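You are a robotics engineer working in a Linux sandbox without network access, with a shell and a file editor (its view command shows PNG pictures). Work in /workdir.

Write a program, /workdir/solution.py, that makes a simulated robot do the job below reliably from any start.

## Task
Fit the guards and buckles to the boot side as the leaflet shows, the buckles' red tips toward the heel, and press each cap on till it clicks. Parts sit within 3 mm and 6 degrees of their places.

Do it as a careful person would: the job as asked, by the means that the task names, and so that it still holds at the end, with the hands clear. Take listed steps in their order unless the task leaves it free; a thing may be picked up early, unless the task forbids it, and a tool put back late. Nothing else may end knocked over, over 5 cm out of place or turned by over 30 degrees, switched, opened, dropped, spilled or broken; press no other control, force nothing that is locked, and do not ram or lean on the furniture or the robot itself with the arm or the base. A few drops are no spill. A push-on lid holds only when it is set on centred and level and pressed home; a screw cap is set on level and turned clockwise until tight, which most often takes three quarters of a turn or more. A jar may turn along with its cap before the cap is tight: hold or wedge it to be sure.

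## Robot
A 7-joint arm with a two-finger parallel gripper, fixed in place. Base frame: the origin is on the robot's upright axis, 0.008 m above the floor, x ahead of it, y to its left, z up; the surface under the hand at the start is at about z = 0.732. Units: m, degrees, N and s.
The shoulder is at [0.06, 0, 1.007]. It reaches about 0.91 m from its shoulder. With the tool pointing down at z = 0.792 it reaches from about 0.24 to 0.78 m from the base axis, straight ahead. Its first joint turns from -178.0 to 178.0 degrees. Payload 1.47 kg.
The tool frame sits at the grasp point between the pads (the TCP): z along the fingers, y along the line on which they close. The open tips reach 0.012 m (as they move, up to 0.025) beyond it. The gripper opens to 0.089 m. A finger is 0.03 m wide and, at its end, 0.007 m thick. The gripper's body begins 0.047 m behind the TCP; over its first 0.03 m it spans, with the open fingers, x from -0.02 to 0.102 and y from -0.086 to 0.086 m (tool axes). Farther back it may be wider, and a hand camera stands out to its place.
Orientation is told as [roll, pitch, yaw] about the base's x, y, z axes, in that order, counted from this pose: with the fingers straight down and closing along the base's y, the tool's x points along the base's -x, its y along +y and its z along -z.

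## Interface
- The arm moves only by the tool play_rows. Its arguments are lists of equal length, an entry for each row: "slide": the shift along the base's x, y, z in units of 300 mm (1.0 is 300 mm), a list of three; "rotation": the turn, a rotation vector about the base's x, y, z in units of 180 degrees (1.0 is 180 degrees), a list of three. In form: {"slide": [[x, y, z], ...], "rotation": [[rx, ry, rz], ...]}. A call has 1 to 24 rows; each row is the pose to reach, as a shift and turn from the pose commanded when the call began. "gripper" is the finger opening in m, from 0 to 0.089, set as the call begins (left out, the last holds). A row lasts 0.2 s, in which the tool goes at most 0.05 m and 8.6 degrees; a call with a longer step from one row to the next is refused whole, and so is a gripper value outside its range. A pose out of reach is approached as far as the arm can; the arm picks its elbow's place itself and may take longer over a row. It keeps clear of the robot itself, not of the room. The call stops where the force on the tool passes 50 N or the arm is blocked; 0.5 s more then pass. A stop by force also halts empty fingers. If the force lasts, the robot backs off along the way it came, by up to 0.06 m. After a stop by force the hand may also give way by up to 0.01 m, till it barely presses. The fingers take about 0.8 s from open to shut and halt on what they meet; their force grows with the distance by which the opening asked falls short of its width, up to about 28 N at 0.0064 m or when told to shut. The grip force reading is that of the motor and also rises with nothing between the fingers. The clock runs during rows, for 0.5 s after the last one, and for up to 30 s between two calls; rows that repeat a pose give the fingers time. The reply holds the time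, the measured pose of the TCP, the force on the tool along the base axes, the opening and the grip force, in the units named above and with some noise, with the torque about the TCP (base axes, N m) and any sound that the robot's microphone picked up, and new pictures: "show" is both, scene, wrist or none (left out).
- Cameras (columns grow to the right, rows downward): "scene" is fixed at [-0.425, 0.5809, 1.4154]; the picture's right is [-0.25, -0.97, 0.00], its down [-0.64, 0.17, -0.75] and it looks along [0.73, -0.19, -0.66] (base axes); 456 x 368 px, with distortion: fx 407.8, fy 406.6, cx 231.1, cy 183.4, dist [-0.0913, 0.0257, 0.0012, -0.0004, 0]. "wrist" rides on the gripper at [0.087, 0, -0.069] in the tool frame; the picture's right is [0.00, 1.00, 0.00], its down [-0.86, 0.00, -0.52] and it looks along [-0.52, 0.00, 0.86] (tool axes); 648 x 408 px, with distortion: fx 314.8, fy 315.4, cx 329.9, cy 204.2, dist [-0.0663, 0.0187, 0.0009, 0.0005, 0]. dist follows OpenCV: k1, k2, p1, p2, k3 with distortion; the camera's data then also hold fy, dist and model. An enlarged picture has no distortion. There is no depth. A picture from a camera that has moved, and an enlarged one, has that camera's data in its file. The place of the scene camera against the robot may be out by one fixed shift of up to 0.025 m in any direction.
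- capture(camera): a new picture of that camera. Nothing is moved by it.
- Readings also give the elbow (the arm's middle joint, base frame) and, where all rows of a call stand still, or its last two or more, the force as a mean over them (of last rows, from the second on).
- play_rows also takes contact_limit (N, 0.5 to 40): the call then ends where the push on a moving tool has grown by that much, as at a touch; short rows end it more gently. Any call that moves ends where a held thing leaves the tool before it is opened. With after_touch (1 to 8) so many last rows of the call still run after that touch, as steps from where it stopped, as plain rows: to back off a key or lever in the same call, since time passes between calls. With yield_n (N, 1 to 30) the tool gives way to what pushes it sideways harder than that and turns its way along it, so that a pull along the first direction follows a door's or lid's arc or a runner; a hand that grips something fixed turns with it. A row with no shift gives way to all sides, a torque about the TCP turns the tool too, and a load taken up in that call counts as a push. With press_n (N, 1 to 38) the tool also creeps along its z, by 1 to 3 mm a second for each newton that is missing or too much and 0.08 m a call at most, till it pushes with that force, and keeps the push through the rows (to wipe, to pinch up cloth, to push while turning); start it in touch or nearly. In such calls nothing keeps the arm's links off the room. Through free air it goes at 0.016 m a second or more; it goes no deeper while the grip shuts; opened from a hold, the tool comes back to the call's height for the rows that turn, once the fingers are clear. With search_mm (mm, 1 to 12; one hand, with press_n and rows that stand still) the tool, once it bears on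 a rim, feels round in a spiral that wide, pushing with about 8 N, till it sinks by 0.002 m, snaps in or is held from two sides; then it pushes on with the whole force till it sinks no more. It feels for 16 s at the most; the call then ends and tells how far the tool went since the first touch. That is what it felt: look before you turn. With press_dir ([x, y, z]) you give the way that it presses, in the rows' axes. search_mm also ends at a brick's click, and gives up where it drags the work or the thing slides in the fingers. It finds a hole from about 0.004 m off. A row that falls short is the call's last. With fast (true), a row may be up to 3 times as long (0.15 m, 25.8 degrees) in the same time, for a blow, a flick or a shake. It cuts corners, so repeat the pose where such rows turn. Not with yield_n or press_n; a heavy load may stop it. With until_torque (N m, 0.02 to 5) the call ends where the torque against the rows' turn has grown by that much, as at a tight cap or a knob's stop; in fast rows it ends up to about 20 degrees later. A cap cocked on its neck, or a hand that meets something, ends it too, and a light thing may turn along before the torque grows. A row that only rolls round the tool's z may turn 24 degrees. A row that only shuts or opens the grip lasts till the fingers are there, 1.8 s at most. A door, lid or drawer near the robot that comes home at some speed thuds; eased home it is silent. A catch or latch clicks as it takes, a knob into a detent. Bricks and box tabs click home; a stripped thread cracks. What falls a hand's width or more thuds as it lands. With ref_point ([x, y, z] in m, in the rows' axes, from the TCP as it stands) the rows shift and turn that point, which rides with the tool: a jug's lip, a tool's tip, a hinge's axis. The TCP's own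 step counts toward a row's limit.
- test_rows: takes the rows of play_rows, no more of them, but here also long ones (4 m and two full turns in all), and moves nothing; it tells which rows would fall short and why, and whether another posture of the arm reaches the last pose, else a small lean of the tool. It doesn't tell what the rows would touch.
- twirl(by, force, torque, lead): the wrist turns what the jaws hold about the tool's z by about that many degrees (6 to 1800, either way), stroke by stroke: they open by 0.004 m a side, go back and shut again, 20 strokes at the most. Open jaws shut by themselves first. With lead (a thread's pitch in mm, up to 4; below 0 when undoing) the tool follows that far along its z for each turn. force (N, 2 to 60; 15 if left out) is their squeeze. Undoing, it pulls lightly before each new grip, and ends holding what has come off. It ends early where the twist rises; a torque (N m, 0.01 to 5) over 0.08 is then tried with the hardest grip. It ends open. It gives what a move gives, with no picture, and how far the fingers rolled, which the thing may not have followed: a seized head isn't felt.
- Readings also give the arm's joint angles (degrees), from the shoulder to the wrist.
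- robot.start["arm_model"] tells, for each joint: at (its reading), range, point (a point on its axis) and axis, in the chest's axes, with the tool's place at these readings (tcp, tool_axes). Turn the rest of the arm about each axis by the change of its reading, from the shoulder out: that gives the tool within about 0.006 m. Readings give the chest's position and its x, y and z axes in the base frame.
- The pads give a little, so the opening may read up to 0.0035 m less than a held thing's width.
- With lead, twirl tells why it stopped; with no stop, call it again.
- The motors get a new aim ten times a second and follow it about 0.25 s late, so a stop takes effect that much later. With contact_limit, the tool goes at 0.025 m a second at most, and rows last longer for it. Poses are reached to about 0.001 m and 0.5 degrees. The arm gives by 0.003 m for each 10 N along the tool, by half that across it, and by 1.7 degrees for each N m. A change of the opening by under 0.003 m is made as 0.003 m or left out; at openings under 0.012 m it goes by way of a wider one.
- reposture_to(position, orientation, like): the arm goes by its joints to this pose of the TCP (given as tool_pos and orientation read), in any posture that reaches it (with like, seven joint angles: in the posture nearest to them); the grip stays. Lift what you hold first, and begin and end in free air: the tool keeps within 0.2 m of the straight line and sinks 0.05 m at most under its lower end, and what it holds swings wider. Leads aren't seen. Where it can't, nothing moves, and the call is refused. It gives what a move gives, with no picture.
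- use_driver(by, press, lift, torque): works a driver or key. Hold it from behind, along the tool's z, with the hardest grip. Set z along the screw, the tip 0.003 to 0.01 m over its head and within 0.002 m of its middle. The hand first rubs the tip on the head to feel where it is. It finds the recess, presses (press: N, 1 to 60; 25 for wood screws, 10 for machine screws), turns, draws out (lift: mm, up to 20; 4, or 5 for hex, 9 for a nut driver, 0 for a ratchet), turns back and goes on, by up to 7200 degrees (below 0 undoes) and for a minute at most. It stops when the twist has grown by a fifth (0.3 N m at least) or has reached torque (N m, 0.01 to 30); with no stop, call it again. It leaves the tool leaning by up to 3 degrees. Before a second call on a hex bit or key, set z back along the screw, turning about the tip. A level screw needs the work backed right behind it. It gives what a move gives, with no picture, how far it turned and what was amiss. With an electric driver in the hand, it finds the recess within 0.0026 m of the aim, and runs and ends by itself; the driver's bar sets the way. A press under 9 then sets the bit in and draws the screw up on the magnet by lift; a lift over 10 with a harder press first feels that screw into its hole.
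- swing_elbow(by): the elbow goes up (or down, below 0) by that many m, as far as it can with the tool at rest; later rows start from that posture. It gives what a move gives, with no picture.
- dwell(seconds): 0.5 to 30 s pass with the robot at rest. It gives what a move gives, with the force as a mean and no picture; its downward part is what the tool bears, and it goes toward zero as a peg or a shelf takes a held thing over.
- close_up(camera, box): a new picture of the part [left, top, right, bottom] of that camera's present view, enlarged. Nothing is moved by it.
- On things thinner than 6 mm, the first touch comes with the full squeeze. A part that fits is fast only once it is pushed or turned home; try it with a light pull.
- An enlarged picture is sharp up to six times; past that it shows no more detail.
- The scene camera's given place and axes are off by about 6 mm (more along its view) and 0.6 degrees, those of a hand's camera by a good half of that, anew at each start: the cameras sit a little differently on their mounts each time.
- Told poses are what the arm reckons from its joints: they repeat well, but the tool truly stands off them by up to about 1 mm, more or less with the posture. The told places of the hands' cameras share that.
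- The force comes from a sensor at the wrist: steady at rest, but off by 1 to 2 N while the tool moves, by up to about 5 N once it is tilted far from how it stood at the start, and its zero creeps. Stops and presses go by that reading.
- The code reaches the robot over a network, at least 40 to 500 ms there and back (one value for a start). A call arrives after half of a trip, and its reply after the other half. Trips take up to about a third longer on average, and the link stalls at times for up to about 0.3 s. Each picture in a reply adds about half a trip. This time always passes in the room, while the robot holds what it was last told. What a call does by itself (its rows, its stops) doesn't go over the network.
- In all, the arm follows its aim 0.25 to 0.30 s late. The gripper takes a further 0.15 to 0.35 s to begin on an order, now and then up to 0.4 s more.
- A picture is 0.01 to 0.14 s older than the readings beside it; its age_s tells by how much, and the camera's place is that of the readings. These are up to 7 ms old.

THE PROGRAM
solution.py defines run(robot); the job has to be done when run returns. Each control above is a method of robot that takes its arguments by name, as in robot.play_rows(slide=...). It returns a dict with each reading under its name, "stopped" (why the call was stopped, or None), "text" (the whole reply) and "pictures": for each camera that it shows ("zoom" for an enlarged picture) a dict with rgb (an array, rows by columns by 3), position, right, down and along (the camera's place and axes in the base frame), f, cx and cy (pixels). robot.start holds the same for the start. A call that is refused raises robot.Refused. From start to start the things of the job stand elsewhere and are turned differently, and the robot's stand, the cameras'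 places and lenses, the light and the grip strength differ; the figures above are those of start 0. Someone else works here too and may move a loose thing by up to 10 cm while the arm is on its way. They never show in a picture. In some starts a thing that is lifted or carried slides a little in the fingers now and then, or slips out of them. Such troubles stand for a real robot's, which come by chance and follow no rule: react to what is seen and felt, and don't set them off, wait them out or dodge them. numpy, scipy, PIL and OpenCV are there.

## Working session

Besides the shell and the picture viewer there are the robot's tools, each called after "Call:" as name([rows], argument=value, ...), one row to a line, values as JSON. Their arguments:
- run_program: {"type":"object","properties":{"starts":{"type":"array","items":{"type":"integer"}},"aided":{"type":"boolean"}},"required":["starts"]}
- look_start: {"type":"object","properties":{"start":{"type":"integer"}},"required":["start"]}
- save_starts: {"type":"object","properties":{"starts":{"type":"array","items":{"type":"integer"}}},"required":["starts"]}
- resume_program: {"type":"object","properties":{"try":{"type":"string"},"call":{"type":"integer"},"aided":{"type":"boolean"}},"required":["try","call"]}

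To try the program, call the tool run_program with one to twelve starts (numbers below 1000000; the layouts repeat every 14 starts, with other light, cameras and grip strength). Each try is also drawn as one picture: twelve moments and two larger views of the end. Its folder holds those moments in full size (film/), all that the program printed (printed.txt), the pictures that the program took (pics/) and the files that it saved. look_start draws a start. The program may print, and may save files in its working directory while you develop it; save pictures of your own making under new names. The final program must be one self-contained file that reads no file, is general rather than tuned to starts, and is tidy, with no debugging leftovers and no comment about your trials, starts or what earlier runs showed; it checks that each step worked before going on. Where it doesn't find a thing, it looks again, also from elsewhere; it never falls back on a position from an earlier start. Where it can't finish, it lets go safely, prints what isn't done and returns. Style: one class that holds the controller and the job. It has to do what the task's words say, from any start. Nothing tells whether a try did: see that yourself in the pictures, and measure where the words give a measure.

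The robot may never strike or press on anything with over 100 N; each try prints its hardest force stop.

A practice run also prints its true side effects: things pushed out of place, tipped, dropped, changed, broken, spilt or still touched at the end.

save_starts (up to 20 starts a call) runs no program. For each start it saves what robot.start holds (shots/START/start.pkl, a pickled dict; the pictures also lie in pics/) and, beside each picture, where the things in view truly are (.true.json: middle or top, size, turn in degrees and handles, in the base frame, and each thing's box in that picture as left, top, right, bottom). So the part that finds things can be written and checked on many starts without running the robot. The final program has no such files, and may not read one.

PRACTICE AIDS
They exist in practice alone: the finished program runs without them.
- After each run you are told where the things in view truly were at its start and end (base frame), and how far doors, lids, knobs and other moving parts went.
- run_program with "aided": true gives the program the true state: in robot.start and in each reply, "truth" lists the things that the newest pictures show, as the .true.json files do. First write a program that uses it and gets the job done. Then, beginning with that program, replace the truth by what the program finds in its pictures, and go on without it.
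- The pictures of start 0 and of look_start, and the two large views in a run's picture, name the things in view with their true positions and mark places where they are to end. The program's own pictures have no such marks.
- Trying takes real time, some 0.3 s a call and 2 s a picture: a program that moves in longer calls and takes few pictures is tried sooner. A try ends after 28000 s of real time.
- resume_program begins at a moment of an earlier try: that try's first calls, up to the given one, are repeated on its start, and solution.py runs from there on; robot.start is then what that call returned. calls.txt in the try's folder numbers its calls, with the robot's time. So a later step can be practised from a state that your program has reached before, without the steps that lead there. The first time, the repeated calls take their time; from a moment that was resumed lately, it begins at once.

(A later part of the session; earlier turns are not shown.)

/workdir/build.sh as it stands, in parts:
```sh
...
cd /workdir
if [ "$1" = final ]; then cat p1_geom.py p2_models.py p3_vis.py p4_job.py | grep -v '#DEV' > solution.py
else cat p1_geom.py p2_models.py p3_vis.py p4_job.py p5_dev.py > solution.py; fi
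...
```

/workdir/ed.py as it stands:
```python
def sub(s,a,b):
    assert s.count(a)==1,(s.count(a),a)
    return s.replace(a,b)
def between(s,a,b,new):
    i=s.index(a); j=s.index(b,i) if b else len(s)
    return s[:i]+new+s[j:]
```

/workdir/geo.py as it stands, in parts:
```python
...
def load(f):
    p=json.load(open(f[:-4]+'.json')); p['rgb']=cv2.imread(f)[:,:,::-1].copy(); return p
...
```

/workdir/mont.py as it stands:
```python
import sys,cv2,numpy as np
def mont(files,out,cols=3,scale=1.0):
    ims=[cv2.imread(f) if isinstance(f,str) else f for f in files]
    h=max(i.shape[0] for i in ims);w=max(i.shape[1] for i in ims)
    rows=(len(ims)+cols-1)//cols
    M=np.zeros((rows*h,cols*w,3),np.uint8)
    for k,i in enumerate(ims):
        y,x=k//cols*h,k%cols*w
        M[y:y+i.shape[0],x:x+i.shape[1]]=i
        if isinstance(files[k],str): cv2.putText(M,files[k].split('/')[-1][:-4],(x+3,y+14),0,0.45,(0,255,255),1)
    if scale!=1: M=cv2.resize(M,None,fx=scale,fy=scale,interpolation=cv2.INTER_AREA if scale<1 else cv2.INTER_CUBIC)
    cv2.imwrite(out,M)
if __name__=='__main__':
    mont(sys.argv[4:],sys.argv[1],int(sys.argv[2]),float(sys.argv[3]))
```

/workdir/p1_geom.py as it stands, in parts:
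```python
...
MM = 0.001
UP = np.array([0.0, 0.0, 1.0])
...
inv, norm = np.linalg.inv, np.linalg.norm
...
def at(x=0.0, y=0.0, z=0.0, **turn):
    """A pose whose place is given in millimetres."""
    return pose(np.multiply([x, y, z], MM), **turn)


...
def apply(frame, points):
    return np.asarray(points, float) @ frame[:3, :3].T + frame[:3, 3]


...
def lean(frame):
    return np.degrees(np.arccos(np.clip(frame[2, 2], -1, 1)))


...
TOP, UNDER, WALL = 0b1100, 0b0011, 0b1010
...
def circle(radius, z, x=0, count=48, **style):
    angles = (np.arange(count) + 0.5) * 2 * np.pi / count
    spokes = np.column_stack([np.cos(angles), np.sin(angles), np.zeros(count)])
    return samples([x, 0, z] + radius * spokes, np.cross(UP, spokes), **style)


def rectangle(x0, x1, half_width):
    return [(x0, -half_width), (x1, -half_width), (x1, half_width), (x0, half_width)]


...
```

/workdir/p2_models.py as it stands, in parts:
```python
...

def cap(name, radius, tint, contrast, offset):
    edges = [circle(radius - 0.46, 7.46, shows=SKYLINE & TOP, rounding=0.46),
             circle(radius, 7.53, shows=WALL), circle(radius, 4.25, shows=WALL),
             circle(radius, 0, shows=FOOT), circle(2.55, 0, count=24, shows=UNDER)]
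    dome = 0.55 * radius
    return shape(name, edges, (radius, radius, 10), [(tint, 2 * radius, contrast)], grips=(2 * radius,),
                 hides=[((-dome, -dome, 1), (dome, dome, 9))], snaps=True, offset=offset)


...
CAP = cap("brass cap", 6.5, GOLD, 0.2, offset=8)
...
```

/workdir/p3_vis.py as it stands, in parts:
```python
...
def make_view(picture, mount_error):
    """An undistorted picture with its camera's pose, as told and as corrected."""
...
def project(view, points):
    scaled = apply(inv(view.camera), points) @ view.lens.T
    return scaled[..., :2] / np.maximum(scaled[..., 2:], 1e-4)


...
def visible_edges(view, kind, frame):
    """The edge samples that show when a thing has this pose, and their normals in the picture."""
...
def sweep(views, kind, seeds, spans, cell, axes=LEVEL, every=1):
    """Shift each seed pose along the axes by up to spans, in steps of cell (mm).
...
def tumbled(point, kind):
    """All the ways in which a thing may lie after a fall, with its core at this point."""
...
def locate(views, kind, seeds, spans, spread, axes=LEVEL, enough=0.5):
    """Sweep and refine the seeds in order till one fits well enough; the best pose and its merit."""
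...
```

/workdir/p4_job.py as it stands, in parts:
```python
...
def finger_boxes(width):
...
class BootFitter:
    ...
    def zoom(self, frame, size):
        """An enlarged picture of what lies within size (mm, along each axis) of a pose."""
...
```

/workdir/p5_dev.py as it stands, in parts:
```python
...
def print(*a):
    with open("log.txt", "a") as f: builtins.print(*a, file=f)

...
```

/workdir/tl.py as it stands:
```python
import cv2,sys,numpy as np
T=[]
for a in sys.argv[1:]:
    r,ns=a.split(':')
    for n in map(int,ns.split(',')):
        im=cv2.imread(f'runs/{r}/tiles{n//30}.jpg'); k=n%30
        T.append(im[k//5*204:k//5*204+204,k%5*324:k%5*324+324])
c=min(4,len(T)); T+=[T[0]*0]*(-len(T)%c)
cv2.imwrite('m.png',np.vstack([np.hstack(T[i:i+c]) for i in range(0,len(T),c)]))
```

```bash
cd /workdir && grep -v "sight" runs/020_start10/log.txt | head -70 | cut -c1-170; grep -n "sight brass" runs/020_start10/log.txt | head -30 | cut -c1-150
```

```text
  [0] measure yellow ankle pad: at [274.2 103.1 -18.2] 0 lean 0 d [ 0.1  0.3 -0.1] [ 0.1 -0.2 -0. ] score 0.96 n 143
  [1] measure brass cap: at [362.5 -94.8 -13.9] 0 lean 0 d [1.8 0.9 0.1] [-0.1 -0.1 -0. ] score 0.83 n 96
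  [2] measure brass cap: at [319.5 -92.  -13.8] 0 lean 0 d [1.1 0.7 0.2] [-0.1 -0.  -0. ] score 0.85 n 96
  [3] measure brass cap: at [405.4 -97.4 -13.9] 0 lean 0 d [ 1.5 -1.   0.1] [-0.2  0.  -0. ] score 0.88 n 94
  [4] measure brass cap: at [322.2 -49.1 -13.8] 0 lean 0 d [2.  0.7 0.2] [ 0.  -0.1 -0. ] score 0.80 n 94
  [5] measure brass cap: at [408.2 -54.5 -13.9] 0 lean 0 d [ 0.8 -0.8  0.1] [-0.1 -0.1 -0. ] score 0.83 n 96
  [6] measure brass cap: at [365.1 -51.8 -13.9] 0 lean 0 d [1.9 1.1 0.1] [-0.   0.1 -0. ] score 0.86 n 96
  [7] measure brass cap: at [324.9  -6.1 -13.9] 0 lean 0 d [0.4 0.7 0.1] [-0. -0. -0.] score 0.70 n 91
  [8] measure brass cap: at [214.5 200.8  -3. ] 4 lean 0 d [-2.4 -0.5 -0. ] [-0.1  0.1  4. ] score 0.04 n 94
  [9] measure red cap: at [367.9  -8.8 -13.7] 0 lean 0 d [-0.1  0.6  0.3] [-0.1 -0.1 -0. ] score 0.69 n 92
  [10] measure grey ankle disc: at [417.2 243.1 -18. ] 0 lean 0 d [ 0.2  0.4 -0. ] [ 0.  -0.1  0. ] score 0.83 n 155
  [11] measure brass cap: at [ 58.  -99.7  -3. ] 0 lean 0 d [0.1 1.3 0. ] [-0.3  0.1 -0. ] score 0.26 n 96
  [12] measure buckle: at [-284.9   -0.2  -17.6] 165 lean 0 d [0.3 0.9 0.4] [-0.  -0.   0.2] score 0.60 n 257
  [13] measure buckle: at [-358.4  166.9  -17.4] 80 lean 0 d [-0.6  0.8  0.6] [ 0.1 -0.1  0.1] score 0.57 n 259
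  [14] measure buckle: at [-276.   107.2  -17.4] 84 lean 0 d [-0.5  0.2  0.6] [-0.  -0.1  0.2] score 0.78 n 260
  [15] examine brass cap: at [290.9  86.4  -5.7] 137 lean 117 d [ 0.2 -9.6  2.3] [-127.8   48.6   78.4] share 0.38 score 0.04 n 118
  [16] examine brass cap: at [290.9  86.4  -5.7] 137 lean 117 d [ 0.2 -9.6  2.3] [-127.8   48.6   78.4] share 0.38 score 0.04 n 118
  [17] examine brass cap: at [290.9  86.4  -5.7] 137 lean 117 d [ 0.2 -9.6  2.3] [-127.8   48.6   78.4] share 0.38 score 0.04 n 118
  [18] examine brass cap: at [272.6  77.2  -9.1] 90 lean 93 d [ 5.4 -8.9 -1.1] [-72.6  71.   67.9] share 0.42 score 0.06 n 69
  [19] examine brass cap: at [272.6  77.2  -9.1] 90 lean 93 d [ 5.4 -8.9 -1.1] [-72.6  71.   67.9] share 0.42 score 0.06 n 89
  [20] examine brass cap: at [272.6  77.2  -9.1] 90 lean 93 d [ 5.4 -8.9 -1.1] [-72.6  71.   67.9] share 0.42 score 0.06 n 120
  [21] examine brass cap: at [207.5 211.4   4. ] -90 lean 95 d [-9.4 10.1 -3. ] [ 72.1  73.2 -67.2] share 0.39 score 0.16 n 118
  [22] examine brass cap: at [207.5 211.4   4. ] -90 lean 95 d [-9.4 10.1 -3. ] [ 72.1  73.2 -67.2] share 0.39 score 0.16 n 118
  [23] examine brass cap: at [207.5 211.4   4. ] -90 lean 95 d [-9.4 10.1 -3. ] [ 72.1  73.2 -67.2] share 0.39 score 0.16 n 120
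   elbow [-33.1, -20.5, 46.9, 138.9, 17.8, 56.7, -94.1] [17.8, -13.8, -1.5, 139.4, -0.2, 54.4, -79.6]
  [24] examine brass cap: at [  56.4 -100.7   -1.5] 33 lean 12 d [-1.5  0.3 -8.5] [-3.3 11.4 32.5] share 0.63 score 0.16 n 94
  [25] examine brass cap: at [  56.4 -100.7   -1.5] 33 lean 12 d [-1.5  0.3 -8.5] [-3.3 11.4 32.5] share 0.63 score 0.16 n 91
  [26] examine brass cap: at [  56.4 -100.7   -1.5] 33 lean 12 d [-1.5  0.3 -8.5] [-3.3 11.4 32.5] share 0.63 score 0.16 n 92
  [27] measure brass cap: at [  57.2 -101.    -3. ] 0 lean 0 d [-0.6 -0.3 -0. ] [0.  0.1 0. ] score 0.25 n 94
  [28] measure brass cap: at [211.  201.6  -3. ] 0 lean 0 d [-1.2  0.1  0. ] [ 0.2 -0.1  0. ] score 0.08 n 96
  [29] examine brass cap: at [213.3 210.8  12.9] -89 lean 94 d [1.  9.3 5.9] [ 72.2  71.5 -67.2] share 0.41 score 0.09 n 118
  [30] examine brass cap: at [213.3 210.8  12.9] -89 lean 94 d [1.  9.3 5.9] [ 72.2  71.5 -67.2] share 0.41 score 0.09 n 120
  [31] examine brass cap: at [213.3 210.8  12.9] -89 lean 94 d [1.  9.3 5.9] [ 72.2  71.5 -67.2] share 0.41 score 0.09 n 69
   elbow [-90.9, 37.6, 114.5, 137.5, -37.7, 65.4, -49.3] [16.7, -13.8, -0.5, 139.5, 0.1, 54.4, -79.7]
  [32] examine brass cap: at [264.1  81.2 -15.1] -121 lean 104 d [-7.  -4.9 -7.1] [102.6  61.  -81.8] share 0.43 score 0.04 n 115
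  [33] examine brass cap: at [264.1  81.2 -15.1] -121 lean 104 d [-7.  -4.9 -7.1] [102.6  61.  -81.8] share 0.43 score 0.04 n 118
  [34] examine brass cap: at [264.1  81.2 -15.1] -121 lean 104 d [-7.  -4.9 -7.1] [102.6  61.  -81.8] share 0.43 score 0.04 n 120
  [35] measure brass cap: at [  57.8 -100.6   -3. ] 0 lean 1 d [0.4 0.3 0. ] [ 0.5 -0.3 -0. ] score 0.18 n 94
  [36] measure brass cap: at [211.2 200.9  -3. ] 0 lean 0 d [-0.2 -0.  -0. ] [-0.1 -0.1  0. ] score 0.04 n 94
   elbow [128.6, 31.5, -117.9, 137.9, 31.6, 61.9, -105.2] [17.5, -13.9, -1.2, 139.7, -0.5, 54.1, -79.3]
  [37] examine brass cap: at [245.4 102.  -20. ] 2 lean 61 d [ -9.9   1.1 -12. ] [-2.2 60.9  1.8] share 0.45 score 0.04 n 86
  [38] examine brass cap: at [245.4 102.  -20. ] 2 lean 61 d [ -9.9   1.1 -12. ] [-2.2 60.9  1.8] share 0.45 score 0.04 n 91
  [39] examine brass cap: at [245.4 102.  -20. ] 2 lean 61 d [ -9.9   1.1 -12. ] [-2.2 60.9  1.8] share 0.45 score 0.04 n 94
  [40] examine brass cap: at [246.6 113.8 -18.4] -24 lean 64 d [ -7.5   9.2 -10.4] [ 11.   63.8 -21.6] share 0.48 score 0.05 n 94
  [41] examine brass cap: at [246.6 113.8 -18.4] -24 lean 64 d [ -7.5   9.2 -10.4] [ 11.   63.8 -21.6] share 0.48 score 0.05 n 80
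  [42] examine brass cap: at [246.6 113.8 -18.4] -24 lean 64 d [ -7.5   9.2 -10.4] [ 11.   63.8 -21.6] share 0.48 score 0.05 n 72
  [43] examine brass cap: at [263.7 129.7 -19.1] -69 lean 58 d [ -4.5   9.  -11.1] [ 35.6  50.4 -62.7] share 0.52 score 0.05 n 85
  [44] examine brass cap: at [263.7 129.7 -19.1] -69 lean 58 d [ -4.5   9.  -11.1] [ 35.6  50.4 -62.7] share 0.52 score 0.05 n 82
  [45] examine brass cap: at [263.7 129.7 -19.1] -69 lean 58 d [ -4.5   9.  -11.1] [ 35.6  50.4 -62.7] share 0.52 score 0.05 n 95
  [46] examine brass cap: at [285.2 128.7 -21.1] -110 lean 59 d [ -0.4  12.7 -13.1] [ 56.3  38.1 -99.3] share 0.51 score 0.05 n 85
  [47] examine brass cap: at [285.2 128.7 -21.1] -110 lean 59 d [ -0.4  12.7 -13.1] [ 56.3  38.1 -99.3] share 0.51 score 0.05 n 78
  [48] examine brass cap: at [285.2 128.7 -21.1] -110 lean 59 d [ -0.4  12.7 -13.1] [ 56.3  38.1 -99.3] share 0.51 score 0.05 n 93
survey 410.3 13 ['brass cap']
== call 102 seat 4 brass cap 410.3
  [49] measure blue heel guard: at [-35.  -62.9   0.7] 0 lean 0 d [-0.   1.1  0.7] [-0.3 -0.1  0.1] score 0.81 n 290
pick brass cap 417.6 [-0. -0. -0.] [  8.    -0.   -21.39] 27.0 7.1
  [50] measure brass cap: at [324.3  -6.3 -13.1] 0 lean 0 d [-0.6 -0.2  0.8] [ 0. -0. -0.] score 0.89 n 94
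   down [-0.12 -0.07  0.33] [-10.8, 8.4, -11.2, 144.4, 3.6, 27.4, -121.1] None
   width 12.8 [0.0, -0.1, -0.1]
  [51] held brass cap: at [-62.7 -63.6  35.2] 0 lean 0 d [ 0.2  0.4 -0.3] [ 0.   0.1 -0. ] score 0.78 n 61
  [52] board boot side: at [-0.4  0.2  0. ] 0 lean 0 d [-0.4  0.2  0. ] [ 0. -0. -0.] share 1.00 score 0.00 n 54
   in [0.28 0.41 3.29] [-0.1, -0.3, -0.1] [16.8, -2.5, 23.8, 152.9, 2.2, 29.5, -57.3] stopped in row 8: the force on the tool 
   search [0.61 0.17 1.13] [0.3, 0.2, 0.9] it sank and bears again, or is h
  [52] held brass cap: at [-62.  -63.1   5.5] 0 lean 0 d [-0.2  0.5  0.4] [0.1 0.1 0. ] score 0.68 n 64
   seated [0.42 0.63 1.5 ]
   press [-0.36  0.44 -0.13] [-0.7, -1.0, 16.6] None snap
  [53] measure brass cap: at [-62.2 -63.4   4.5] 0 lean 0 d [-0.2  0.6  0.5] [-0.   0.1 -0. ] score 0.88 n 94
== call 127 seat 5 brass cap 454.5
  [54] measure blue heel guard: at [-35.  -63.2   0.8] 0 lean 0 d [0.  0.8 0.8] [-0.3 -0.1  0.1] score 0.84 n 266
pick brass cap 456.7 [-60.  -0.  -0.] [  8.    -0.   -21.39] 27.0 6.4
4:  [1] sight brass cap: at [362.  -95.2 -14. ] 0 lean 0 d [ 2.4 -2.4  0. ] [ 0. -0. -0.] score 0.76 n 96
6:  [2] sight brass cap: at [320.2 -92.9 -14. ] 0 lean 0 d [ 2.4 -2.4  0. ] [ 0. -0. -0.] score 0.80 n 96
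8:  [3] sight brass cap: at [404.8 -97.3 -14. ] 0 lean 0 d [ 2.4 -3.6  0. ] [ 0. -0. -0.] score 0.73 n 94
10:  [4] sight brass cap: at [321.9 -50.  -14. ] 0 lean 0 d [ 1.2 -1.2  0. ] [ 0. -0. -0.] score 0.83 n 94
12:  [5] sight brass cap: at [408.2 -55.7 -14. ] 0 lean 0 d [ 3.6 -3.6  0. ] [ 0. -0. -0.] score 0.74 n 94
14:  [6] sight brass cap: at [365.2 -53.  -14. ] 0 lean 0 d [ 2.4 -2.4  0. ] [ 0. -0. -0.] score 0.78 n 96
16:  [7] sight brass cap: at [325.   -6.8 -14. ] 0 lean 0 d [2.4 0.  0. ] [ 0. -0. -0.] score 0.83 n 94
18:  [8] sight brass cap: at [216.4 201.9  -3. ] 0 lean 0 d [ 0. -6.  0.] [ 0. -0. -0.] score 0.36 n 59
24:  [11] sight brass cap: at [  57.6 -100.8   -3. ] 0 lean 0 d [-0.  -2.4  0. ] [ 0. -0. -0.] score 0.59 n 96
26:  [12] sight brass cap: at [ 74.9 -96.9  -3. ] 0 lean 0 d [-6.  -1.2 -0. ] [ 0. -0. -0.] score 0.26 n 94
27:  [12] sight brass cap: at [-102.2 -103.8  -18. ] 0 lean 0 d [4.8 2.4 0. ] [ 0. -0. -0.] score 0.30 n 63
47:  [27] sight brass cap: at [ 57.3 -99.7  -3. ] 0 lean 0 d [-1.2 -1.2  0. ] [ 0. -0. -0.] score 0.65 n 94
49:  [28] sight brass cap: at [210.1 200.3  -3. ] 0 lean 0 d [-4.8 -2.4  0. ] [ 0. -0. -0.] score 0.45 n 93
58:  [35] sight brass cap: at [ 57.3 -99.8  -3. ] 0 lean 0 d [-2.4 -1.2 -0. ] [ 0. -0. -0.] score 0.63 n 96
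60:  [36] sight brass cap: at [209.6 199.3  -3. ] 0 lean 0 d [-4.8 -2.4  0. ] [ 0. -0. -0.] score 0.37 n 94
219:  [98] sight brass cap: at [268.9  85.2 -18. ] 0 lean 0 d [0. 0. 0.] [ 0. -0. -0.] score 0.27 n 89
220:  [98] sight brass cap: at [215.8 201.3  -3. ] 0 lean 0 d [ 0. -6.  0.] [ 0. -0. -0.] score 0.33 n 59
225:  [100] sight brass cap: at [  58.2 -100.2   -3. ] 0 lean 0 d [ 1.2 -2.4  0. ] [ 0. -0. -0.] score 0.61 n 96
227:  [101] sight brass cap: at [-102.3 -103.6  -18. ] 0 lean 0 d [4.8 2.4 0. ] [ 0. -0. -0.] score 0.32 n 56
240:  [113] sight brass cap: at [  58.1 -100.5   -3. ] 0 lean 0 d [-1.2 -1.2  0. ] [ 0. -0. -0.] score 0.64 n 94
242:  [114] sight brass cap: at [211.  201.2  -3. ] 0 lean 0 d [-3.6 -1.2  0. ] [ 0. -0. -0.] score 0.42 n 96
244:  [115] sight brass cap: at [-89.8 -45.8  -3. ] 0 lean 0 d [1.2 1.2 0. ] [ 0. -0. -0.] score 0.39 n 94
252:  [122] sight brass cap: at [ 57.7 -99.5  -3. ] 0 lean 0 d [-2.4 -1.2  0. ] [ 0. -0. -0.] score 0.64 n 96
254:  [123] sight brass cap: at [209.4 200.2  -3. ] 0 lean 0 d [-4.8 -1.2  0. ] [ 0. -0. -0.] score 0.38 n 94
278:  [138] sight brass cap: at [269.5  85.  -18. ] 0 lean 0 d [ 1.2 -0.   0. ] [ 0. -0. -0.] score 0.25 n 89
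279:  [138] sight brass cap: at [216.  201.7  -3. ] 0 lean 0 d [-0. -6.  0.] [ 0. -0. -0.] score 0.38 n 55
285:  [141] sight brass cap: at [ 57.2 -99.8  -3. ] 0 lean 0 d [-0.  -2.4  0. ] [ 0. -0. -0.] score 0.63 n 93
287:  [142] sight brass cap: at [-102.8 -102.5  -18. ] 0 lean 0 d [4.8 3.6 0. ] [ 0. -0. -0.] score 0.26 n 64
300:  [154] sight brass cap: at [  57.6 -101.    -3. ] 0 lean 0 d [-1.2 -2.4  0. ] [ 0. -0. -0.] score 0.63 n 94
302:  [155] sight brass cap: at [210.  200.4  -3. ] 0 lean 0 d [-4.8 -2.4  0. ] [ 0. -0. -0.] score 0.44 n 96
```

```bash
cd /workdir && python3 tl.py 020_start10:11,24,25,26,27,35,8,21; ls runs/020_start10 runs/020_start10/pics | head -80; cat sf.py geo.py
```

```text
runs/020_start10:
calls.txt
film
film.png
log.txt
pics
printed.txt
solution.py
states.pkl
tiles0.jpg
tiles1.jpg
tiles2.jpg
tiles3.jpg
tiles4.jpg
tiles5.jpg
tiles6.jpg
tiles7.jpg
tiles8.jpg

runs/020_start10/pics:
195_wrist.json
195_wrist.png
196_wrist.json
196_wrist.png
198_wrist.json
198_wrist.png
199_zoom.json
199_zoom.png
200_zoom.json
200_zoom.png
201_zoom.json
201_zoom.png
202_zoom.json
202_zoom.png
203_zoom.json
203_zoom.png
204_zoom.json
204_zoom.png
205_zoom.json
205_zoom.png
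206_zoom.json
206_zoom.png
207_zoom.json
207_zoom.png
208_zoom.json
208_zoom.png
209_zoom.json
209_zoom.png
212_wrist.json
212_wrist.png
213_zoom.json
213_zoom.png
216_wrist.json
216_wrist.png
217_zoom.json
217_zoom.png
218_zoom.json
218_zoom.png
219_zoom.json
219_zoom.png
222_zoom.json
222_zoom.png
224_zoom.json
224_zoom.png
226_zoom.json
226_zoom.png
228_zoom.json
228_zoom.png
231_zoom.json
231_zoom.png
233_zoom.json
233_zoom.png
235_wrist.json
235_wrist.png
238_zoom.json
238_zoom.png
240_zoom.json
240_zoom.png
242_zoom.json
242_zoom.png
exec(open('solution.py').read())
from builtins import print
import geo,glob,re,pickle
from mont import mont
from scipy.optimize import least_squares
NS=SimpleNamespace
def context(run):
    d=glob.glob(f'runs/{run}*')[0]
    S=list(pickle.load(open(d+'/states.pkl','rb')).values())[-1]; ME,TM=S['mount_error'],S['told_mount']; globals()['ST']=S
    return d,ME,TM
def V(ctx,n,width=None):
    d,ME,TM=ctx
    v=make_view(geo.load(glob.glob(f'{d}/pics/{n:03d}_*.png')[0])); v.camera=v.told@ME; v.hand=v.told@inv(TM)
    if width is not None: v.blinds=[(inv(v.camera)@v.hand,b) for b in finger_boxes(width)]
    return v
def draw(v,model,F):
    im=v.rgb[:,:,::-1].astype(np.uint8).copy()
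    for p in project(v,apply(F,visible_edges(v,model,F)[0][:,:3])): cv2.circle(im,tuple(int(round(a*16)) for a in p),12,(255,0,255),-1,cv2.LINE_AA,4)
    return im
def shapefit(make,p0,views,F0,spr,psig=.5,reaches=(.8,.6,.4,.3,.2,.15)):
    p0=np.array(p0,float); p=p0.copy(); Fs=list(F0); E=np.zeros((len(views),6)); spr=np.array(spr)
    for reach in reaches:
        m0=make(p); M=[match_edges(v,m0,F,reach) for v,F in zip(views,Fs)]; D=[]
        for v,F,m in zip(views,Fs,M):
            d=[]
            for k in range(len(p)):
                for h in (1e-6,-1e-6):
                    q=p.copy(); q[k]+=h; e=visible_edges(v,make(q),F)[0][:,:3]
                    if e.shape==m.points.shape: break
                d.append((e-m.points)/h if e.shape==m.points.shape else 0*m.points)
            D.append(np.array(d))
        def res(z):
            dp=z[:len(p)]; E=z[len(p):].reshape(-1,6)
            r=np.concatenate([((project(m.view,apply(F@nudge(e*spr),m.points+np.tensordot(dp,d,1)))-m.found)*m.normals).sum(1)/(0.2*m.span) for m,F,e,d in zip(M,F0,E,D)])
            w=np.concatenate([m.weight for m in M])
            return np.r_[np.sign(r)*np.sqrt(np.log1p(r*r)*w),E.ravel(),(p+dp-p0)/psig]
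        o=least_squares(res,np.r_[0*p,E.ravel()],max_nfev=15); p=p+o.x[:len(p)]; E=o.x[len(p):].reshape(-1,6)
        Fs=[F@nudge(e*spr) for F,e in zip(F0,E)]
    print('shape',p)
    return p,Fs
import numpy as np, cv2, json, pickle
def camR(p): return np.array([p['right'],p['down'],p['along']],float).T
def project(p,X):
    X=np.asarray(X,float); q=(X-np.array(p['position']))@camR(p)
    z=np.maximum(q[...,2],1e-3); x=q[...,0]/z; y=q[...,1]/z
    ok=(q[...,2]>1e-3)&(x*x+y*y<2.2)
    if 'dist' in p:
        k1,k2,p1,p2,k3=p['dist']; r2=x*x+y*y; g=1+k1*r2+k2*r2*r2+k3*r2**3
        x,y=x*g+2*p1*x*y+p2*(r2+2*x*x), y*g+p1*(r2+2*y*y)+2*p2*x*y
    u=p['f']*x+p['cx']; v=p.get('fy',p['f'])*y+p['cy']
    return np.stack([np.where(ok,u,-1e4),np.where(ok,v,-1e4)],-1)
def rays(p,uv):
    uv=np.asarray(uv,float).reshape(-1,1,2)
    K=np.array([[p['f'],0,p['cx']],[0,p.get('fy',p['f']),p['cy']],[0,0,1]])
    n=cv2.undistortPoints(uv,K,np.array(p.get('dist',np.zeros(5)),float)).reshape(-1,2)
    return np.c_[n,np.ones(len(n))]@camR(p).T
def onplane(p,uv,z):
    d=rays(p,uv); o=np.array(p['position']); return o+d*((z-o[2])/d[:,2])[:,None]
def ortho(p,c,half,res,z,yaw=0):
    n=int(2*half/res); a=(np.arange(n)-(n-1)/2)*res
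    U,V=np.meshgrid(a,-a); cs,sn=np.cos(np.radians(yaw)),np.sin(np.radians(yaw))
    X=np.stack([c[0]+cs*U-sn*V,c[1]+sn*U+cs*V,np.full_like(U,z)],-1)
    m=project(p,X).astype(np.float32)
    return cv2.remap(p['rgb'],m[...,0],m[...,1],cv2.INTER_LINEAR)
def load(f):
    p=json.load(open(f[:-4]+'.json')); p['rgb']=cv2.imread(f)[:,:,::-1].copy(); return p
def truth(i):
    s={}
    for c in ('scene','wrist'):
        for t in json.load(open(f'/workdir/shots/{i}/pics/000_{c}.true.json'))['things']:
            s[(t['name'],tuple(t['centre']))]=t
    return list(s.values())
```

View /workdir/m.png

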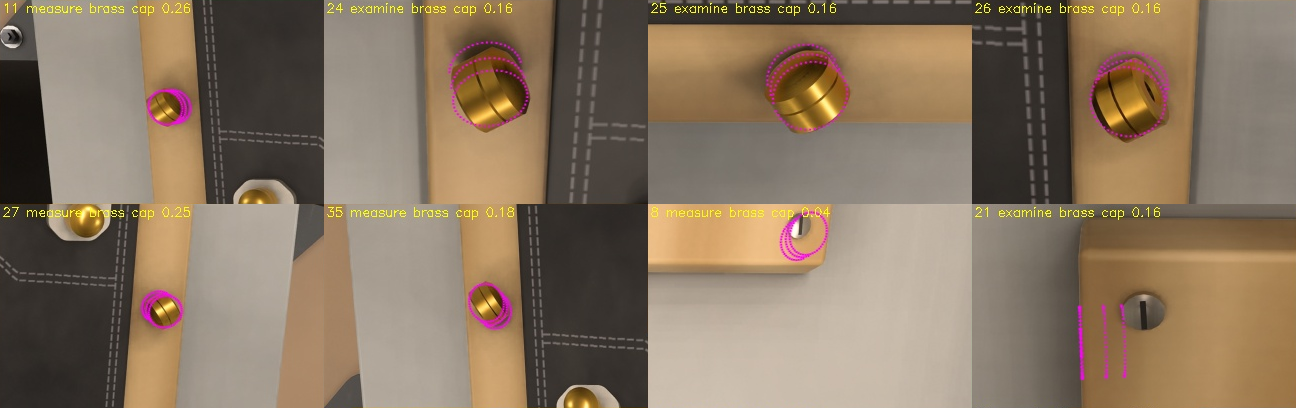

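```bash
cd /workdir && cat > sf.py <<'E'
exec(open('p1_geom.py').read()+open('p2_models.py').read()+open('p3_vis.py').read()+open('p4_job.py').read())
import geo,glob,re,pickle,time
np.set_printoptions(precision=2, suppress=True, linewidth=200)
NS=SimpleNamespace
def context(run):
    d=glob.glob(f'runs/{run}')[0]
    S=list(pickle.load(open(d+'/states.pkl','rb')).values())[-1]
    return NS(d=d,**S)
def V(ctx,n,width=None):
    v=make_view(geo.load(glob.glob(f'{ctx.d}/pics/{n:03d}_*.png')[0]),ctx.mount_error); v.hand=v.told@inv(ctx.told_mount)
    if width is not None: v.blinds=[(v.hand,b) for b in finger_boxes(width)]
    return v
def draw(v,model,F,txt=''):
    im=v.rgb[:,:,::-1].astype(np.uint8).copy()
    for p in project(v,apply(F,visible_edges(v,model,F)[0][:,:3])): cv2.circle(im,tuple(int(round(a*16)) for a in p),20,(255,0,255),-1,cv2.LINE_AA,4)
    cv2.putText(im,txt,(2,16),0,.6,(0,255,255),1)
    return cv2.resize(im,(648,408))
def show(ims,c=3,s=.7):
    ims=list(ims); ims+=[ims[0]*0]*(-len(ims)%c)
    cv2.imwrite('m.png',cv2.resize(np.vstack([np.hstack(ims[i:i+c]) for i in range(0,len(ims),c)]),None,fx=s,fy=s,interpolation=cv2.INTER_AREA))
E
grep -n "" runs/020_start10/calls.txt | sed -n 236,256p | cut -c1-100
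cat > t.py <<'E'
exec(open('sf.py').read())
c=context('020_start10')
for f in sorted(glob.glob(c.d+'/pics/2[345]*zoom.json')):
    n=int(f.split('/')[-1][:3]); v=V(c,n); print(n,(inv(c.board)@v.hand)[:3,3]/MM)
E
python3 t.py
```

```text
236:236 349.7 s play_rows
237:237 351.0 s play_rows
238:238 351.2 s capture
239:239 351.4 s close_up
240:240 351.9 s close_up
241:241 355.3 s play_rows
242:242 355.5 s close_up
243:243 358.0 s play_rows
244:244 361.3 s reposture_to
245:245 364.8 s play_rows
246:246 365.0 s close_up
247:247 368.6 s play_rows
248:248 368.8 s close_up
249:249 372.8 s play_rows
250:250 372.9 s close_up
251:251 376.6 s play_rows
252:252 376.7 s close_up
253:253 380.3 s play_rows
254:254 380.5 s close_up
255:255 386.9 s play_rows
256:256 387.0 s capture
231 [266.74  86.38  61.84]
233 [267.28  86.14  61.97]
238 [217.4  201.88  66.72]
240 [216.15 201.72  66.69]
242 [216.57 201.06  66.53]
244 [  58.11 -100.73   67.48]
249 [  58.57 -100.99   66.29]
251 [  58.22 -100.58   66.84]
255 [ 91.97  39.3  254.85]
256 [ 91.98  39.31 254.85]
258 [212.41 201.63  66.41]
```

```bash
cd /workdir && ls runs/020_start10/pics | grep "^2[45].*png" | tr '\n' ' '; cat > t.py <<'E'
exec(open('sf.py').read())
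c=context('020_start10')
views=[V(c,n,87) for n in (244,249,251)]
kind=CAP
spot=c.board@at(58,-101,7)
span, cell = 6 + kind.size[0] / 2, min(3, kind.size[0] / 6.5)
t=time.time()
rough = sweep(views, kind, tumbled(spot[:3, 3], kind), (span, span, 9), cell, every=len(kind.edges) // 100)
print(time.time()-t,len(rough))
for i,(f,s) in enumerate(rough):
    if i<20 or abs(lean(f)-90)<7: print(i,(inv(c.board)@f@kind.core)[:3,3]/MM,(inv(c.board)@f)[:3,2],round(s,2))
res=[locate(views,kind,[f],(cell/2,)*3,(2,2,2,6,6,.01)) for f,s in rough]
o=np.argsort([-r[1] for r in res])
print([(i,round(res[i][1],2)) for i in o[:10]])
show([draw(v,kind,F) for F in (rough[0][0],res[o[0]][0],rough[o[0]][0]) for v in views])
E
python3 t.py
```

```text
240_zoom.png 242_zoom.png 244_zoom.png 249_zoom.png 251_zoom.png 254_wrist.png 255_zoom.png 256_zoom.png 258_zoom.png 2.77591872215271 294
0 [ 57.11 -99.91   3.  ] [0.02 0.21 0.98] 0.63
1 [ 57.11 -99.91   3.  ] [-0.  0.  1.] 0.63
2 [ 57.11 -99.9    4.  ] [-0.15  0.15  0.98] 0.62
3 [ 57.11 -99.91   3.  ] [0.17 0.11 0.98] 0.62
4 [ 57.11 -99.9    4.  ] [-0.21 -0.02  0.98] 0.61
5 [ 57.11 -99.9    4.  ] [-0.11 -0.18  0.98] 0.61
6 [ 57.11 -99.91   3.  ] [ 0.2  -0.07  0.98] 0.61
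7 [ 57.11 -99.91   3.  ] [ 0.07 -0.19  0.98] 0.6
8 [ 57.11 -99.9    4.  ] [0.04 0.41 0.91] 0.6
9 [ 57.11 -99.9    4.  ] [-0.15  0.38  0.91] 0.59
10 [ 57.11 -99.9    4.  ] [0.23 0.34 0.91] 0.58
11 [ 57.11 -99.9    4.  ] [-0.31  0.27  0.91] 0.58
12 [ 57.11 -99.9    4.  ] [0.36 0.2  0.91] 0.57
13 [ 57.11 -99.9    4.  ] [-0.4   0.09  0.91] 0.57
14 [ 57.11 -99.91   3.  ] [0.41 0.01 0.91] 0.57
15 [ 57.11 -99.9    4.  ] [-0.3  -0.27  0.91] 0.57
16 [ 57.11 -99.9    4.  ] [-0.39 -0.1   0.91] 0.57
17 [ 57.11 -99.9    4.  ] [-0.14 -0.38  0.91] 0.56
18 [ 57.11 -99.9    4.  ] [ 0.36 -0.18  0.91] 0.56
19 [ 57.11 -99.91   3.  ] [ 0.24 -0.33  0.91] 0.55
41 [  59.16 -109.17   -1.99] [-0.1   0.99 -0.11] 0.5
73 [  58.06 -110.07   -1.99] [ 0.1   0.99 -0.11] 0.44
88 [ 57.83 -92.93  15.99] [ 0.1  -0.99 -0.1 ] 0.42
112 [ 57.94 -91.93  15.99] [-0.1  -0.99 -0.1 ] 0.39
124 [  57.17 -108.97   -1.99] [0.1  0.99 0.1 ] 0.38
136 [ 57.11 -99.9    5.  ] [-0.91 -0.41 -0.1 ] 0.36
138 [ 57.11 -99.9    5.  ] [0.91 0.41 0.1 ] 0.36
140 [  58.17 -109.07   -1.99] [-0.1   0.99  0.1 ] 0.36
142 [  58.1  -100.01    5.  ] [0.8  0.59 0.1 ] 0.36
143 [ 56.94 -91.83  15.99] [-0.1  -0.99  0.11] 0.36
144 [ 57.11 -99.9    5.  ] [-0.8  -0.59 -0.1 ] 0.36
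153 [ 49.88 -92.11   8.99] [ 0.1  -0.99  0.11] 0.34
162 [  55.29 -107.76   -0.99] [0.31 0.95 0.1 ] 0.34
164 [  56.01 -100.79    6.  ] [-0.97 -0.21 -0.1 ] 0.33
166 [  59.26 -108.18   -0.99] [-0.31  0.95  0.1 ] 0.33
167 [ 57.11 -99.9    5.  ] [-0.91 -0.4   0.1 ] 0.33
169 [ 58.21 -99.01   5.  ] [0.67 0.74 0.1 ] 0.33
177 [ 57.11 -99.9    5.  ] [-0.67 -0.74 -0.1 ] 0.32
178 [  58.1  -100.01    5.  ] [0.97 0.21 0.1 ] 0.32
187 [ 67.89 -92.98  11.99] [-0.31 -0.95  0.11] 0.31
189 [ 57.11 -99.9    5.  ] [ 0.8   0.58 -0.1 ] 0.31
192 [ 57.11 -99.9    5.  ] [ 0.91  0.4  -0.1 ] 0.31
194 [  56.01 -100.79    6.  ] [-0.8  -0.58  0.1 ] 0.3
195 [ 56.12 -99.8    5.  ] [-0.97 -0.21  0.1 ] 0.3
202 [ 58.21 -99.01   6.  ] [ 0.67  0.74 -0.11] 0.3
203 [ 55.74 -93.72   9.99] [ 0.31 -0.95  0.11] 0.29
219 [  55.8  -102.79    3.  ] [0.5  0.86 0.1 ] 0.28
220 [  56.9  -101.89    6.  ] [-0.5  -0.86 -0.1 ] 0.28
221 [  57.01 -100.9     5.  ] [-0.67 -0.74  0.11] 0.28
222 [ 56.12 -99.8    6.  ] [-0.99 -0.   -0.1 ] 0.28
223 [  59.26 -108.18   -0.99] [-0.31  0.95 -0.11] 0.28
225 [  58.1  -100.01    7.  ] [0.99 0.   0.1 ] 0.27
229 [  58. -101.    6.] [ 0.67 -0.74  0.11] 0.27
236 [  58.1  -100.01    5.  ] [ 0.97  0.21 -0.1 ] 0.27
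239 [  58. -101.    5.] [ 0.5  -0.86  0.11] 0.26
240 [ 57.83 -92.93  15.99] [ 0.31 -0.95 -0.1 ] 0.26
246 [  58.1  -100.01    5.  ] [ 0.67 -0.74 -0.1 ] 0.26
248 [ 56.22 -98.81   4.  ] [-0.5   0.86  0.1 ] 0.26
250 [  58.1  -100.01    5.  ] [ 0.8  -0.58  0.11] 0.25
252 [  58. -101.    4.] [ 0.5  -0.86 -0.1 ] 0.25
254 [ 56.22 -98.81   4.  ] [-0.67  0.74  0.1 ] 0.25
255 [  58.1  -100.01    5.  ] [ 0.8  -0.58 -0.1 ] 0.25
261 [  61.15 -109.38   -1.99] [ 0.31  0.95 -0.11] 0.25
265 [ 57.83 -92.93  15.99] [-0.31 -0.95 -0.1 ] 0.24
266 [ 57.11 -99.9    4.  ] [-0.99 -0.    0.1 ] 0.24
269 [  58.1  -100.01    6.  ] [-0.97  0.21  0.1 ] 0.24
270 [ 57.11 -99.9    4.  ] [-0.5   0.86 -0.11] 0.23
272 [  60.09 -100.21    8.  ] [ 0.97 -0.21  0.11] 0.23
274 [  58.1  -100.01    5.  ] [ 0.91 -0.4   0.11] 0.23
275 [ 56.22 -98.81   5.  ] [-0.67  0.74 -0.11] 0.22
276 [ 58.21 -99.01   6.  ] [ 0.5   0.86 -0.11] 0.22
278 [  58.1 -100.     8. ] [-0.97  0.21 -0.11] 0.22
281 [  58.1  -100.01    5.  ] [ 0.91 -0.4  -0.1 ] 0.21
282 [ 57.11 -99.9    6.  ] [-0.91  0.4   0.1 ] 0.21
283 [ 57.21 -98.91   5.  ] [-0.8   0.58  0.1 ] 0.21
284 [ 56.22 -98.8    6.  ] [-0.8   0.58 -0.11] 0.21
285 [ 57.11 -99.9    7.  ] [ 0.99  0.   -0.1 ] 0.21
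287 [ 57.11 -99.9    6.  ] [-0.5  -0.86  0.11] 0.21
290 [ 56.22 -98.8    7.  ] [-0.91  0.4  -0.11] 0.2
291 [  59.1  -100.11    5.  ] [ 0.97 -0.21 -0.1 ] 0.2
[(np.int64(270), np.float64(0.29)), (np.int64(248), np.float64(0.27)), (np.int64(254), np.float64(0.18)), (np.int64(34), np.float64(0.15)), (np.int64(18), np.float64(0.14)), (np.int64(3), np.float64(0.13)), (np.int64(6), np.float64(0.13)), (np.int64(23), np.float64(0.13)), (np.int64(26), np.float64(0.12)), (np.int64(1), np.float64(0.12))]
```

View /workdir/m.png

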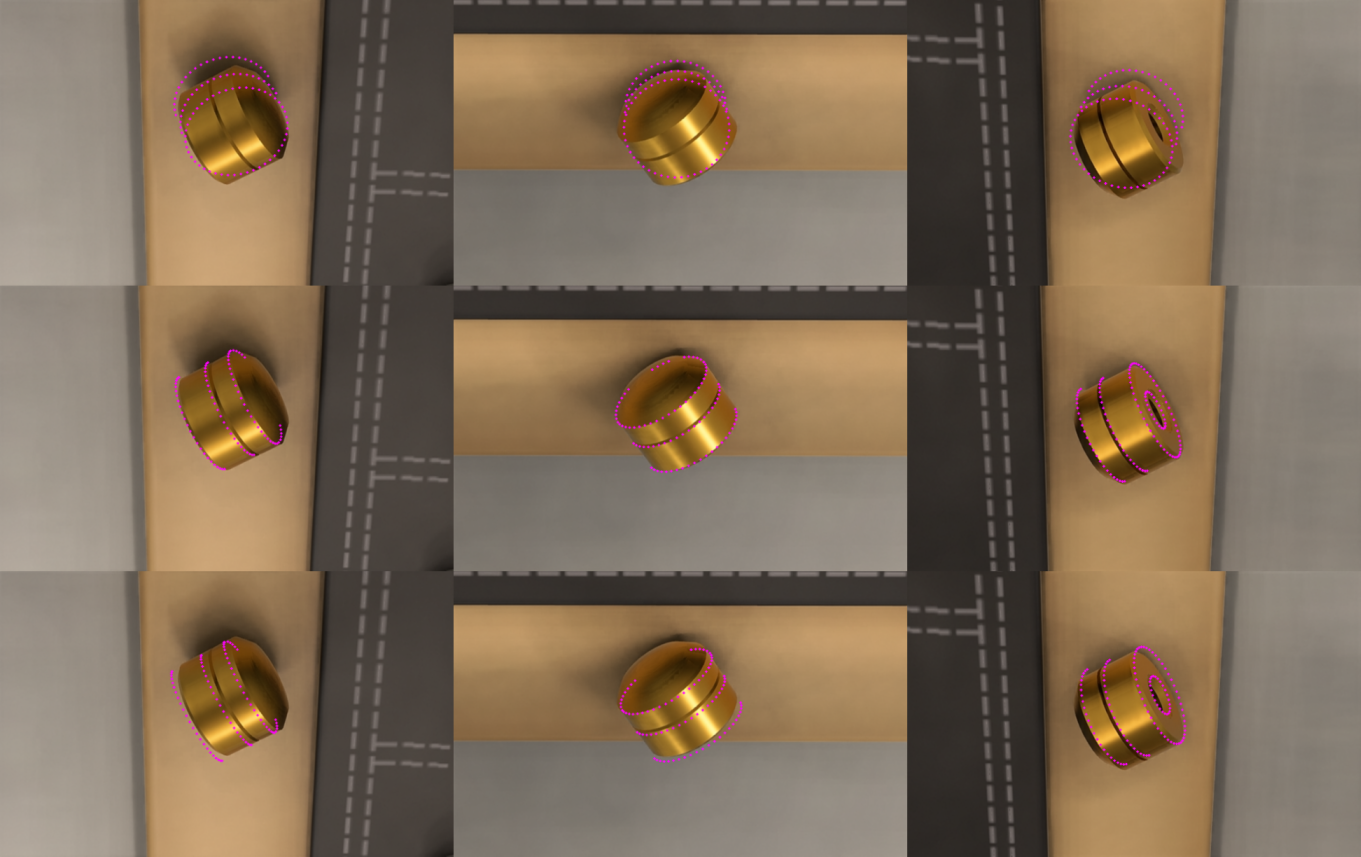

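```bash
cd /workdir && python3 - <<'E'
from ed import *
s=open('p1_geom.py').read()+''
import re
for f in ('p1_geom.py','p2_models.py'):
    t=open(f).read()
    if 'def rectangle' in t:
        t=sub(t,'def rectangle','''def flanks(radius, top):
    """The two straight sides of an upright cylinder, wherever it is seen from."""
    return np.array([[0, 0, z * MM, *UP, 0.8 * side, 0.6 * side, 0, radius * MM, TOP | UNDER, 0]
                     for z in np.linspace(0.7, top - 0.7, 9) for side in (-1, 1)])


def rectangle''')
    if 'def cap(' in t:
        t=sub(t,'circle(2.55, 0, count=24, shows=UNDER)]','circle(2.55, 0, count=24, shows=UNDER), flanks(radius, 7.5)]')
    open(f,'w').write(t)
E
cat > t.py <<'E'
exec(open('sf.py').read())
c=context('020_start10')
views=[V(c,n,87) for n in (244,249,251)]
kind=CAP
spot=c.board@at(58,-101,7)
span, cell = 6 + kind.size[0] / 2, min(3, kind.size[0] / 6.5)
t=time.time()
rough = sweep(views, kind, tumbled(spot[:3, 3], kind), (span, span, 9), cell, every=len(kind.edges) // 100)
print(time.time()-t,len(rough))
def pr(rough):
  for i,(f,s) in enumerate(rough):
    if i<8 or (inv(c.board)@f)[:3,2]@[-.5,.86,0]>.97: print(i,(inv(c.board)@f@kind.core)[:3,3]/MM,(inv(c.board)@f)[:3,2],round(s,2))
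pr(rough)
for k in (2,3):
  t=time.time()
  fine = sweep(views, kind, tumbled((rough[0][0]@kind.core)[:3, 3], kind), (2.1*cell,)*3, cell/k, every=len(kind.edges) // 100)
  print(time.time()-t); pr(fine)
t=time.time()
res=[locate(views,kind,[f],(cell/2,)*3,(2,2,2,6,6,.01)) for f,s in fine[:30]]
print(time.time()-t)
for i,(f,m) in enumerate(res):
    print(i,(inv(c.board)@f@kind.core)[:3,3]/MM,(inv(c.board)@f)[:3,2],round(m,2),np.array([locate([v],kind,[f],(.5,.5,.5),(.5,.5,.5,2,2,.01))[1] for v in views]))
E
python3 t.py
```

```text
2.919520378112793 294
0 [ 57.11 -99.91   3.  ] [-0.  0.  1.] 0.64
1 [ 57.11 -99.91   3.  ] [0.02 0.21 0.98] 0.64
2 [ 57.11 -99.9    4.  ] [-0.11 -0.18  0.98] 0.63
3 [  58.11 -100.01    4.  ] [-0.15  0.15  0.98] 0.62
4 [ 57.11 -99.91   3.  ] [0.17 0.11 0.98] 0.61
5 [ 57.11 -99.9    4.  ] [-0.21 -0.02  0.98] 0.61
6 [ 57.11 -99.91   3.  ] [ 0.2  -0.07  0.98] 0.61
7 [ 57.11 -99.91   3.  ] [ 0.07 -0.19  0.98] 0.61
192 [ 57.21 -98.91   5.  ] [-0.5   0.86 -0.11] 0.32
197 [ 56.22 -98.81   4.  ] [-0.5   0.86  0.1 ] 0.31
0.6217200756072998
0 [ 57.11 -99.91   3.5 ] [0.17 0.11 0.98] 0.63
1 [ 57.11 -99.91   3.  ] [-0.  0.  1.] 0.63
2 [ 57.11 -99.91   3.  ] [ 0.2  -0.07  0.98] 0.62
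3 [ 57.61 -99.96   3.5 ] [-0.15  0.15  0.98] 0.61
4 [ 57.11 -99.91   3.  ] [0.02 0.21 0.98] 0.61
5 [ 57.11 -99.91   3.  ] [0.41 0.01 0.91] 0.61
6 [ 57.11 -99.91   3.5 ] [-0.11 -0.18  0.98] 0.6
7 [ 57.11 -99.91   3.  ] [ 0.07 -0.19  0.98] 0.6
32 [ 57.16 -99.41   3.5 ] [-0.5   0.86 -0.11] 0.51
76 [ 56.72 -98.86   3.5 ] [-0.5   0.86  0.1 ] 0.42
0.9215347766876221
0 [ 56.81 -99.54   3.66] [-0.5   0.86 -0.11] 0.6
1 [ 57.11 -99.91   3.33] [0.17 0.11 0.98] 0.58
2 [ 56.78 -99.87   3.  ] [0.41 0.01 0.91] 0.56
3 [ 57.44 -99.94   3.  ] [-0.  0.  1.] 0.56
4 [ 57.11 -99.91   3.  ] [ 0.2  -0.07  0.98] 0.56
5 [ 57.44 -99.94   3.  ] [0.02 0.21 0.98] 0.55
6 [  57.41 -100.27    3.67] [-0.21 -0.02  0.98] 0.55
7 [ 57.44 -99.94   3.33] [-0.15  0.15  0.98] 0.55
27 [ 56.22 -98.81   4.  ] [-0.5   0.86  0.1 ] 0.47
1.1594092845916748
0 [ 56.53 -99.32   3.67] [-0.51  0.86 -0.01] 0.3 [0.7  0.71 0.49]
1 [ 56.92 -99.8    3.62] [0.21 0.16 0.97] 0.11 [0.12 0.25 0.12]
2 [ 56.59 -99.96   2.81] [0.38 0.02 0.92] 0.12 [0.1  0.24 0.19]
3 [  57.27 -100.1     2.82] [-0.    0.06  1.  ] 0.12 [0.2  0.14 0.14]
4 [  57.08 -100.      3.28] [0.21 0.04 0.98] 0.14 [0.12 0.23 0.15]
5 [  57.36 -100.04    2.95] [0.02 0.22 0.98] 0.11 [0.14 0.21 0.12]
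6 [  57.42 -100.31    3.37] [-0.24  0.04  0.97] 0.12 [0.17 0.14 0.14]
7 [  57.31 -100.06    3.15] [-0.22  0.18  0.96] 0.12 [0.19 0.17 0.11]
8 [ 56.84 -99.93   3.54] [-0.11 -0.14  0.98] 0.11 [0.12 0.14 0.14]
9 [  57.33 -100.19    4.33] [ 0.42 -0.11  0.9 ] 0.18 [0.08 0.25 0.23]
10 [  56.89 -100.51    3.02] [0.18 0.36 0.92] 0.11 [0.1  0.24 0.17]
11 [  57.09 -100.03    3.39] [ 0.01 -0.14  0.99] 0.13 [0.1  0.15 0.18]
12 [ 57.03 -99.74   4.19] [0.32 0.17 0.93] 0.15 [0.13 0.25 0.13]
13 [ 56.99 -99.76   3.93] [0.04 0.41 0.91] 0.12 [0.11 0.18 0.15]
14 [  56.61 -100.23    1.69] [-0.25 -0.06 -0.97] 0.11 [0.08 0.2  0.19]
15 [  57.22 -100.05    3.21] [-0.37  0.13  0.92] 0.11 [0.23 0.17 0.11]
16 [ 57.19 -99.95   3.32] [-0.3   0.28  0.91] 0.1 [0.19 0.21 0.09]
17 [  56.94 -100.12    4.04] [-0.55  0.18  0.82] 0.1 [0.13 0.2  0.07]
18 [ 57.46 -99.93   4.1 ] [ 0.25 -0.28  0.93] 0.1 [0.11 0.18 0.23]
19 [  57.39 -100.      3.07] [-0.43 -0.06  0.9 ] 0.11 [0.21 0.15 0.08]
20 [  57.24 -100.04    3.41] [-0.11  0.41  0.91] 0.11 [0.13 0.27 0.12]
21 [  57.11 -100.34    4.48] [0.23 0.51 0.83] 0.11 [0.09 0.17 0.21]
22 [  56.49 -100.03    2.48] [-0.45  0.09 -0.89] 0.12 [0.07 0.17 0.21]
23 [  56.42 -100.09    3.65] [0.55 0.23 0.8 ] 0.08 [0.08 0.18 0.16]
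24 [  56.78 -100.41    3.08] [-0.27 -0.29 -0.92] 0.1 [0.1  0.22 0.14]
25 [  57.03 -100.21    4.52] [0.09 0.62 0.78] 0.14 [0.07 0.24 0.2 ]
26 [  57.28 -100.23    0.78] [-0.05 -0.06 -1.  ] 0.13 [0.16 0.18 0.16]
27 [ 56.48 -99.01   3.92] [-0.51  0.86  0.03] 0.3 [0.68 0.72 0.49]
28 [ 56.88 -99.83   1.79] [-0.19  0.15 -0.97] 0.1 [0.1  0.12 0.18]
29 [  57.36 -100.03    3.3 ] [-0.35 -0.26  0.9 ] 0.12 [0.23 0.13 0.08]
```

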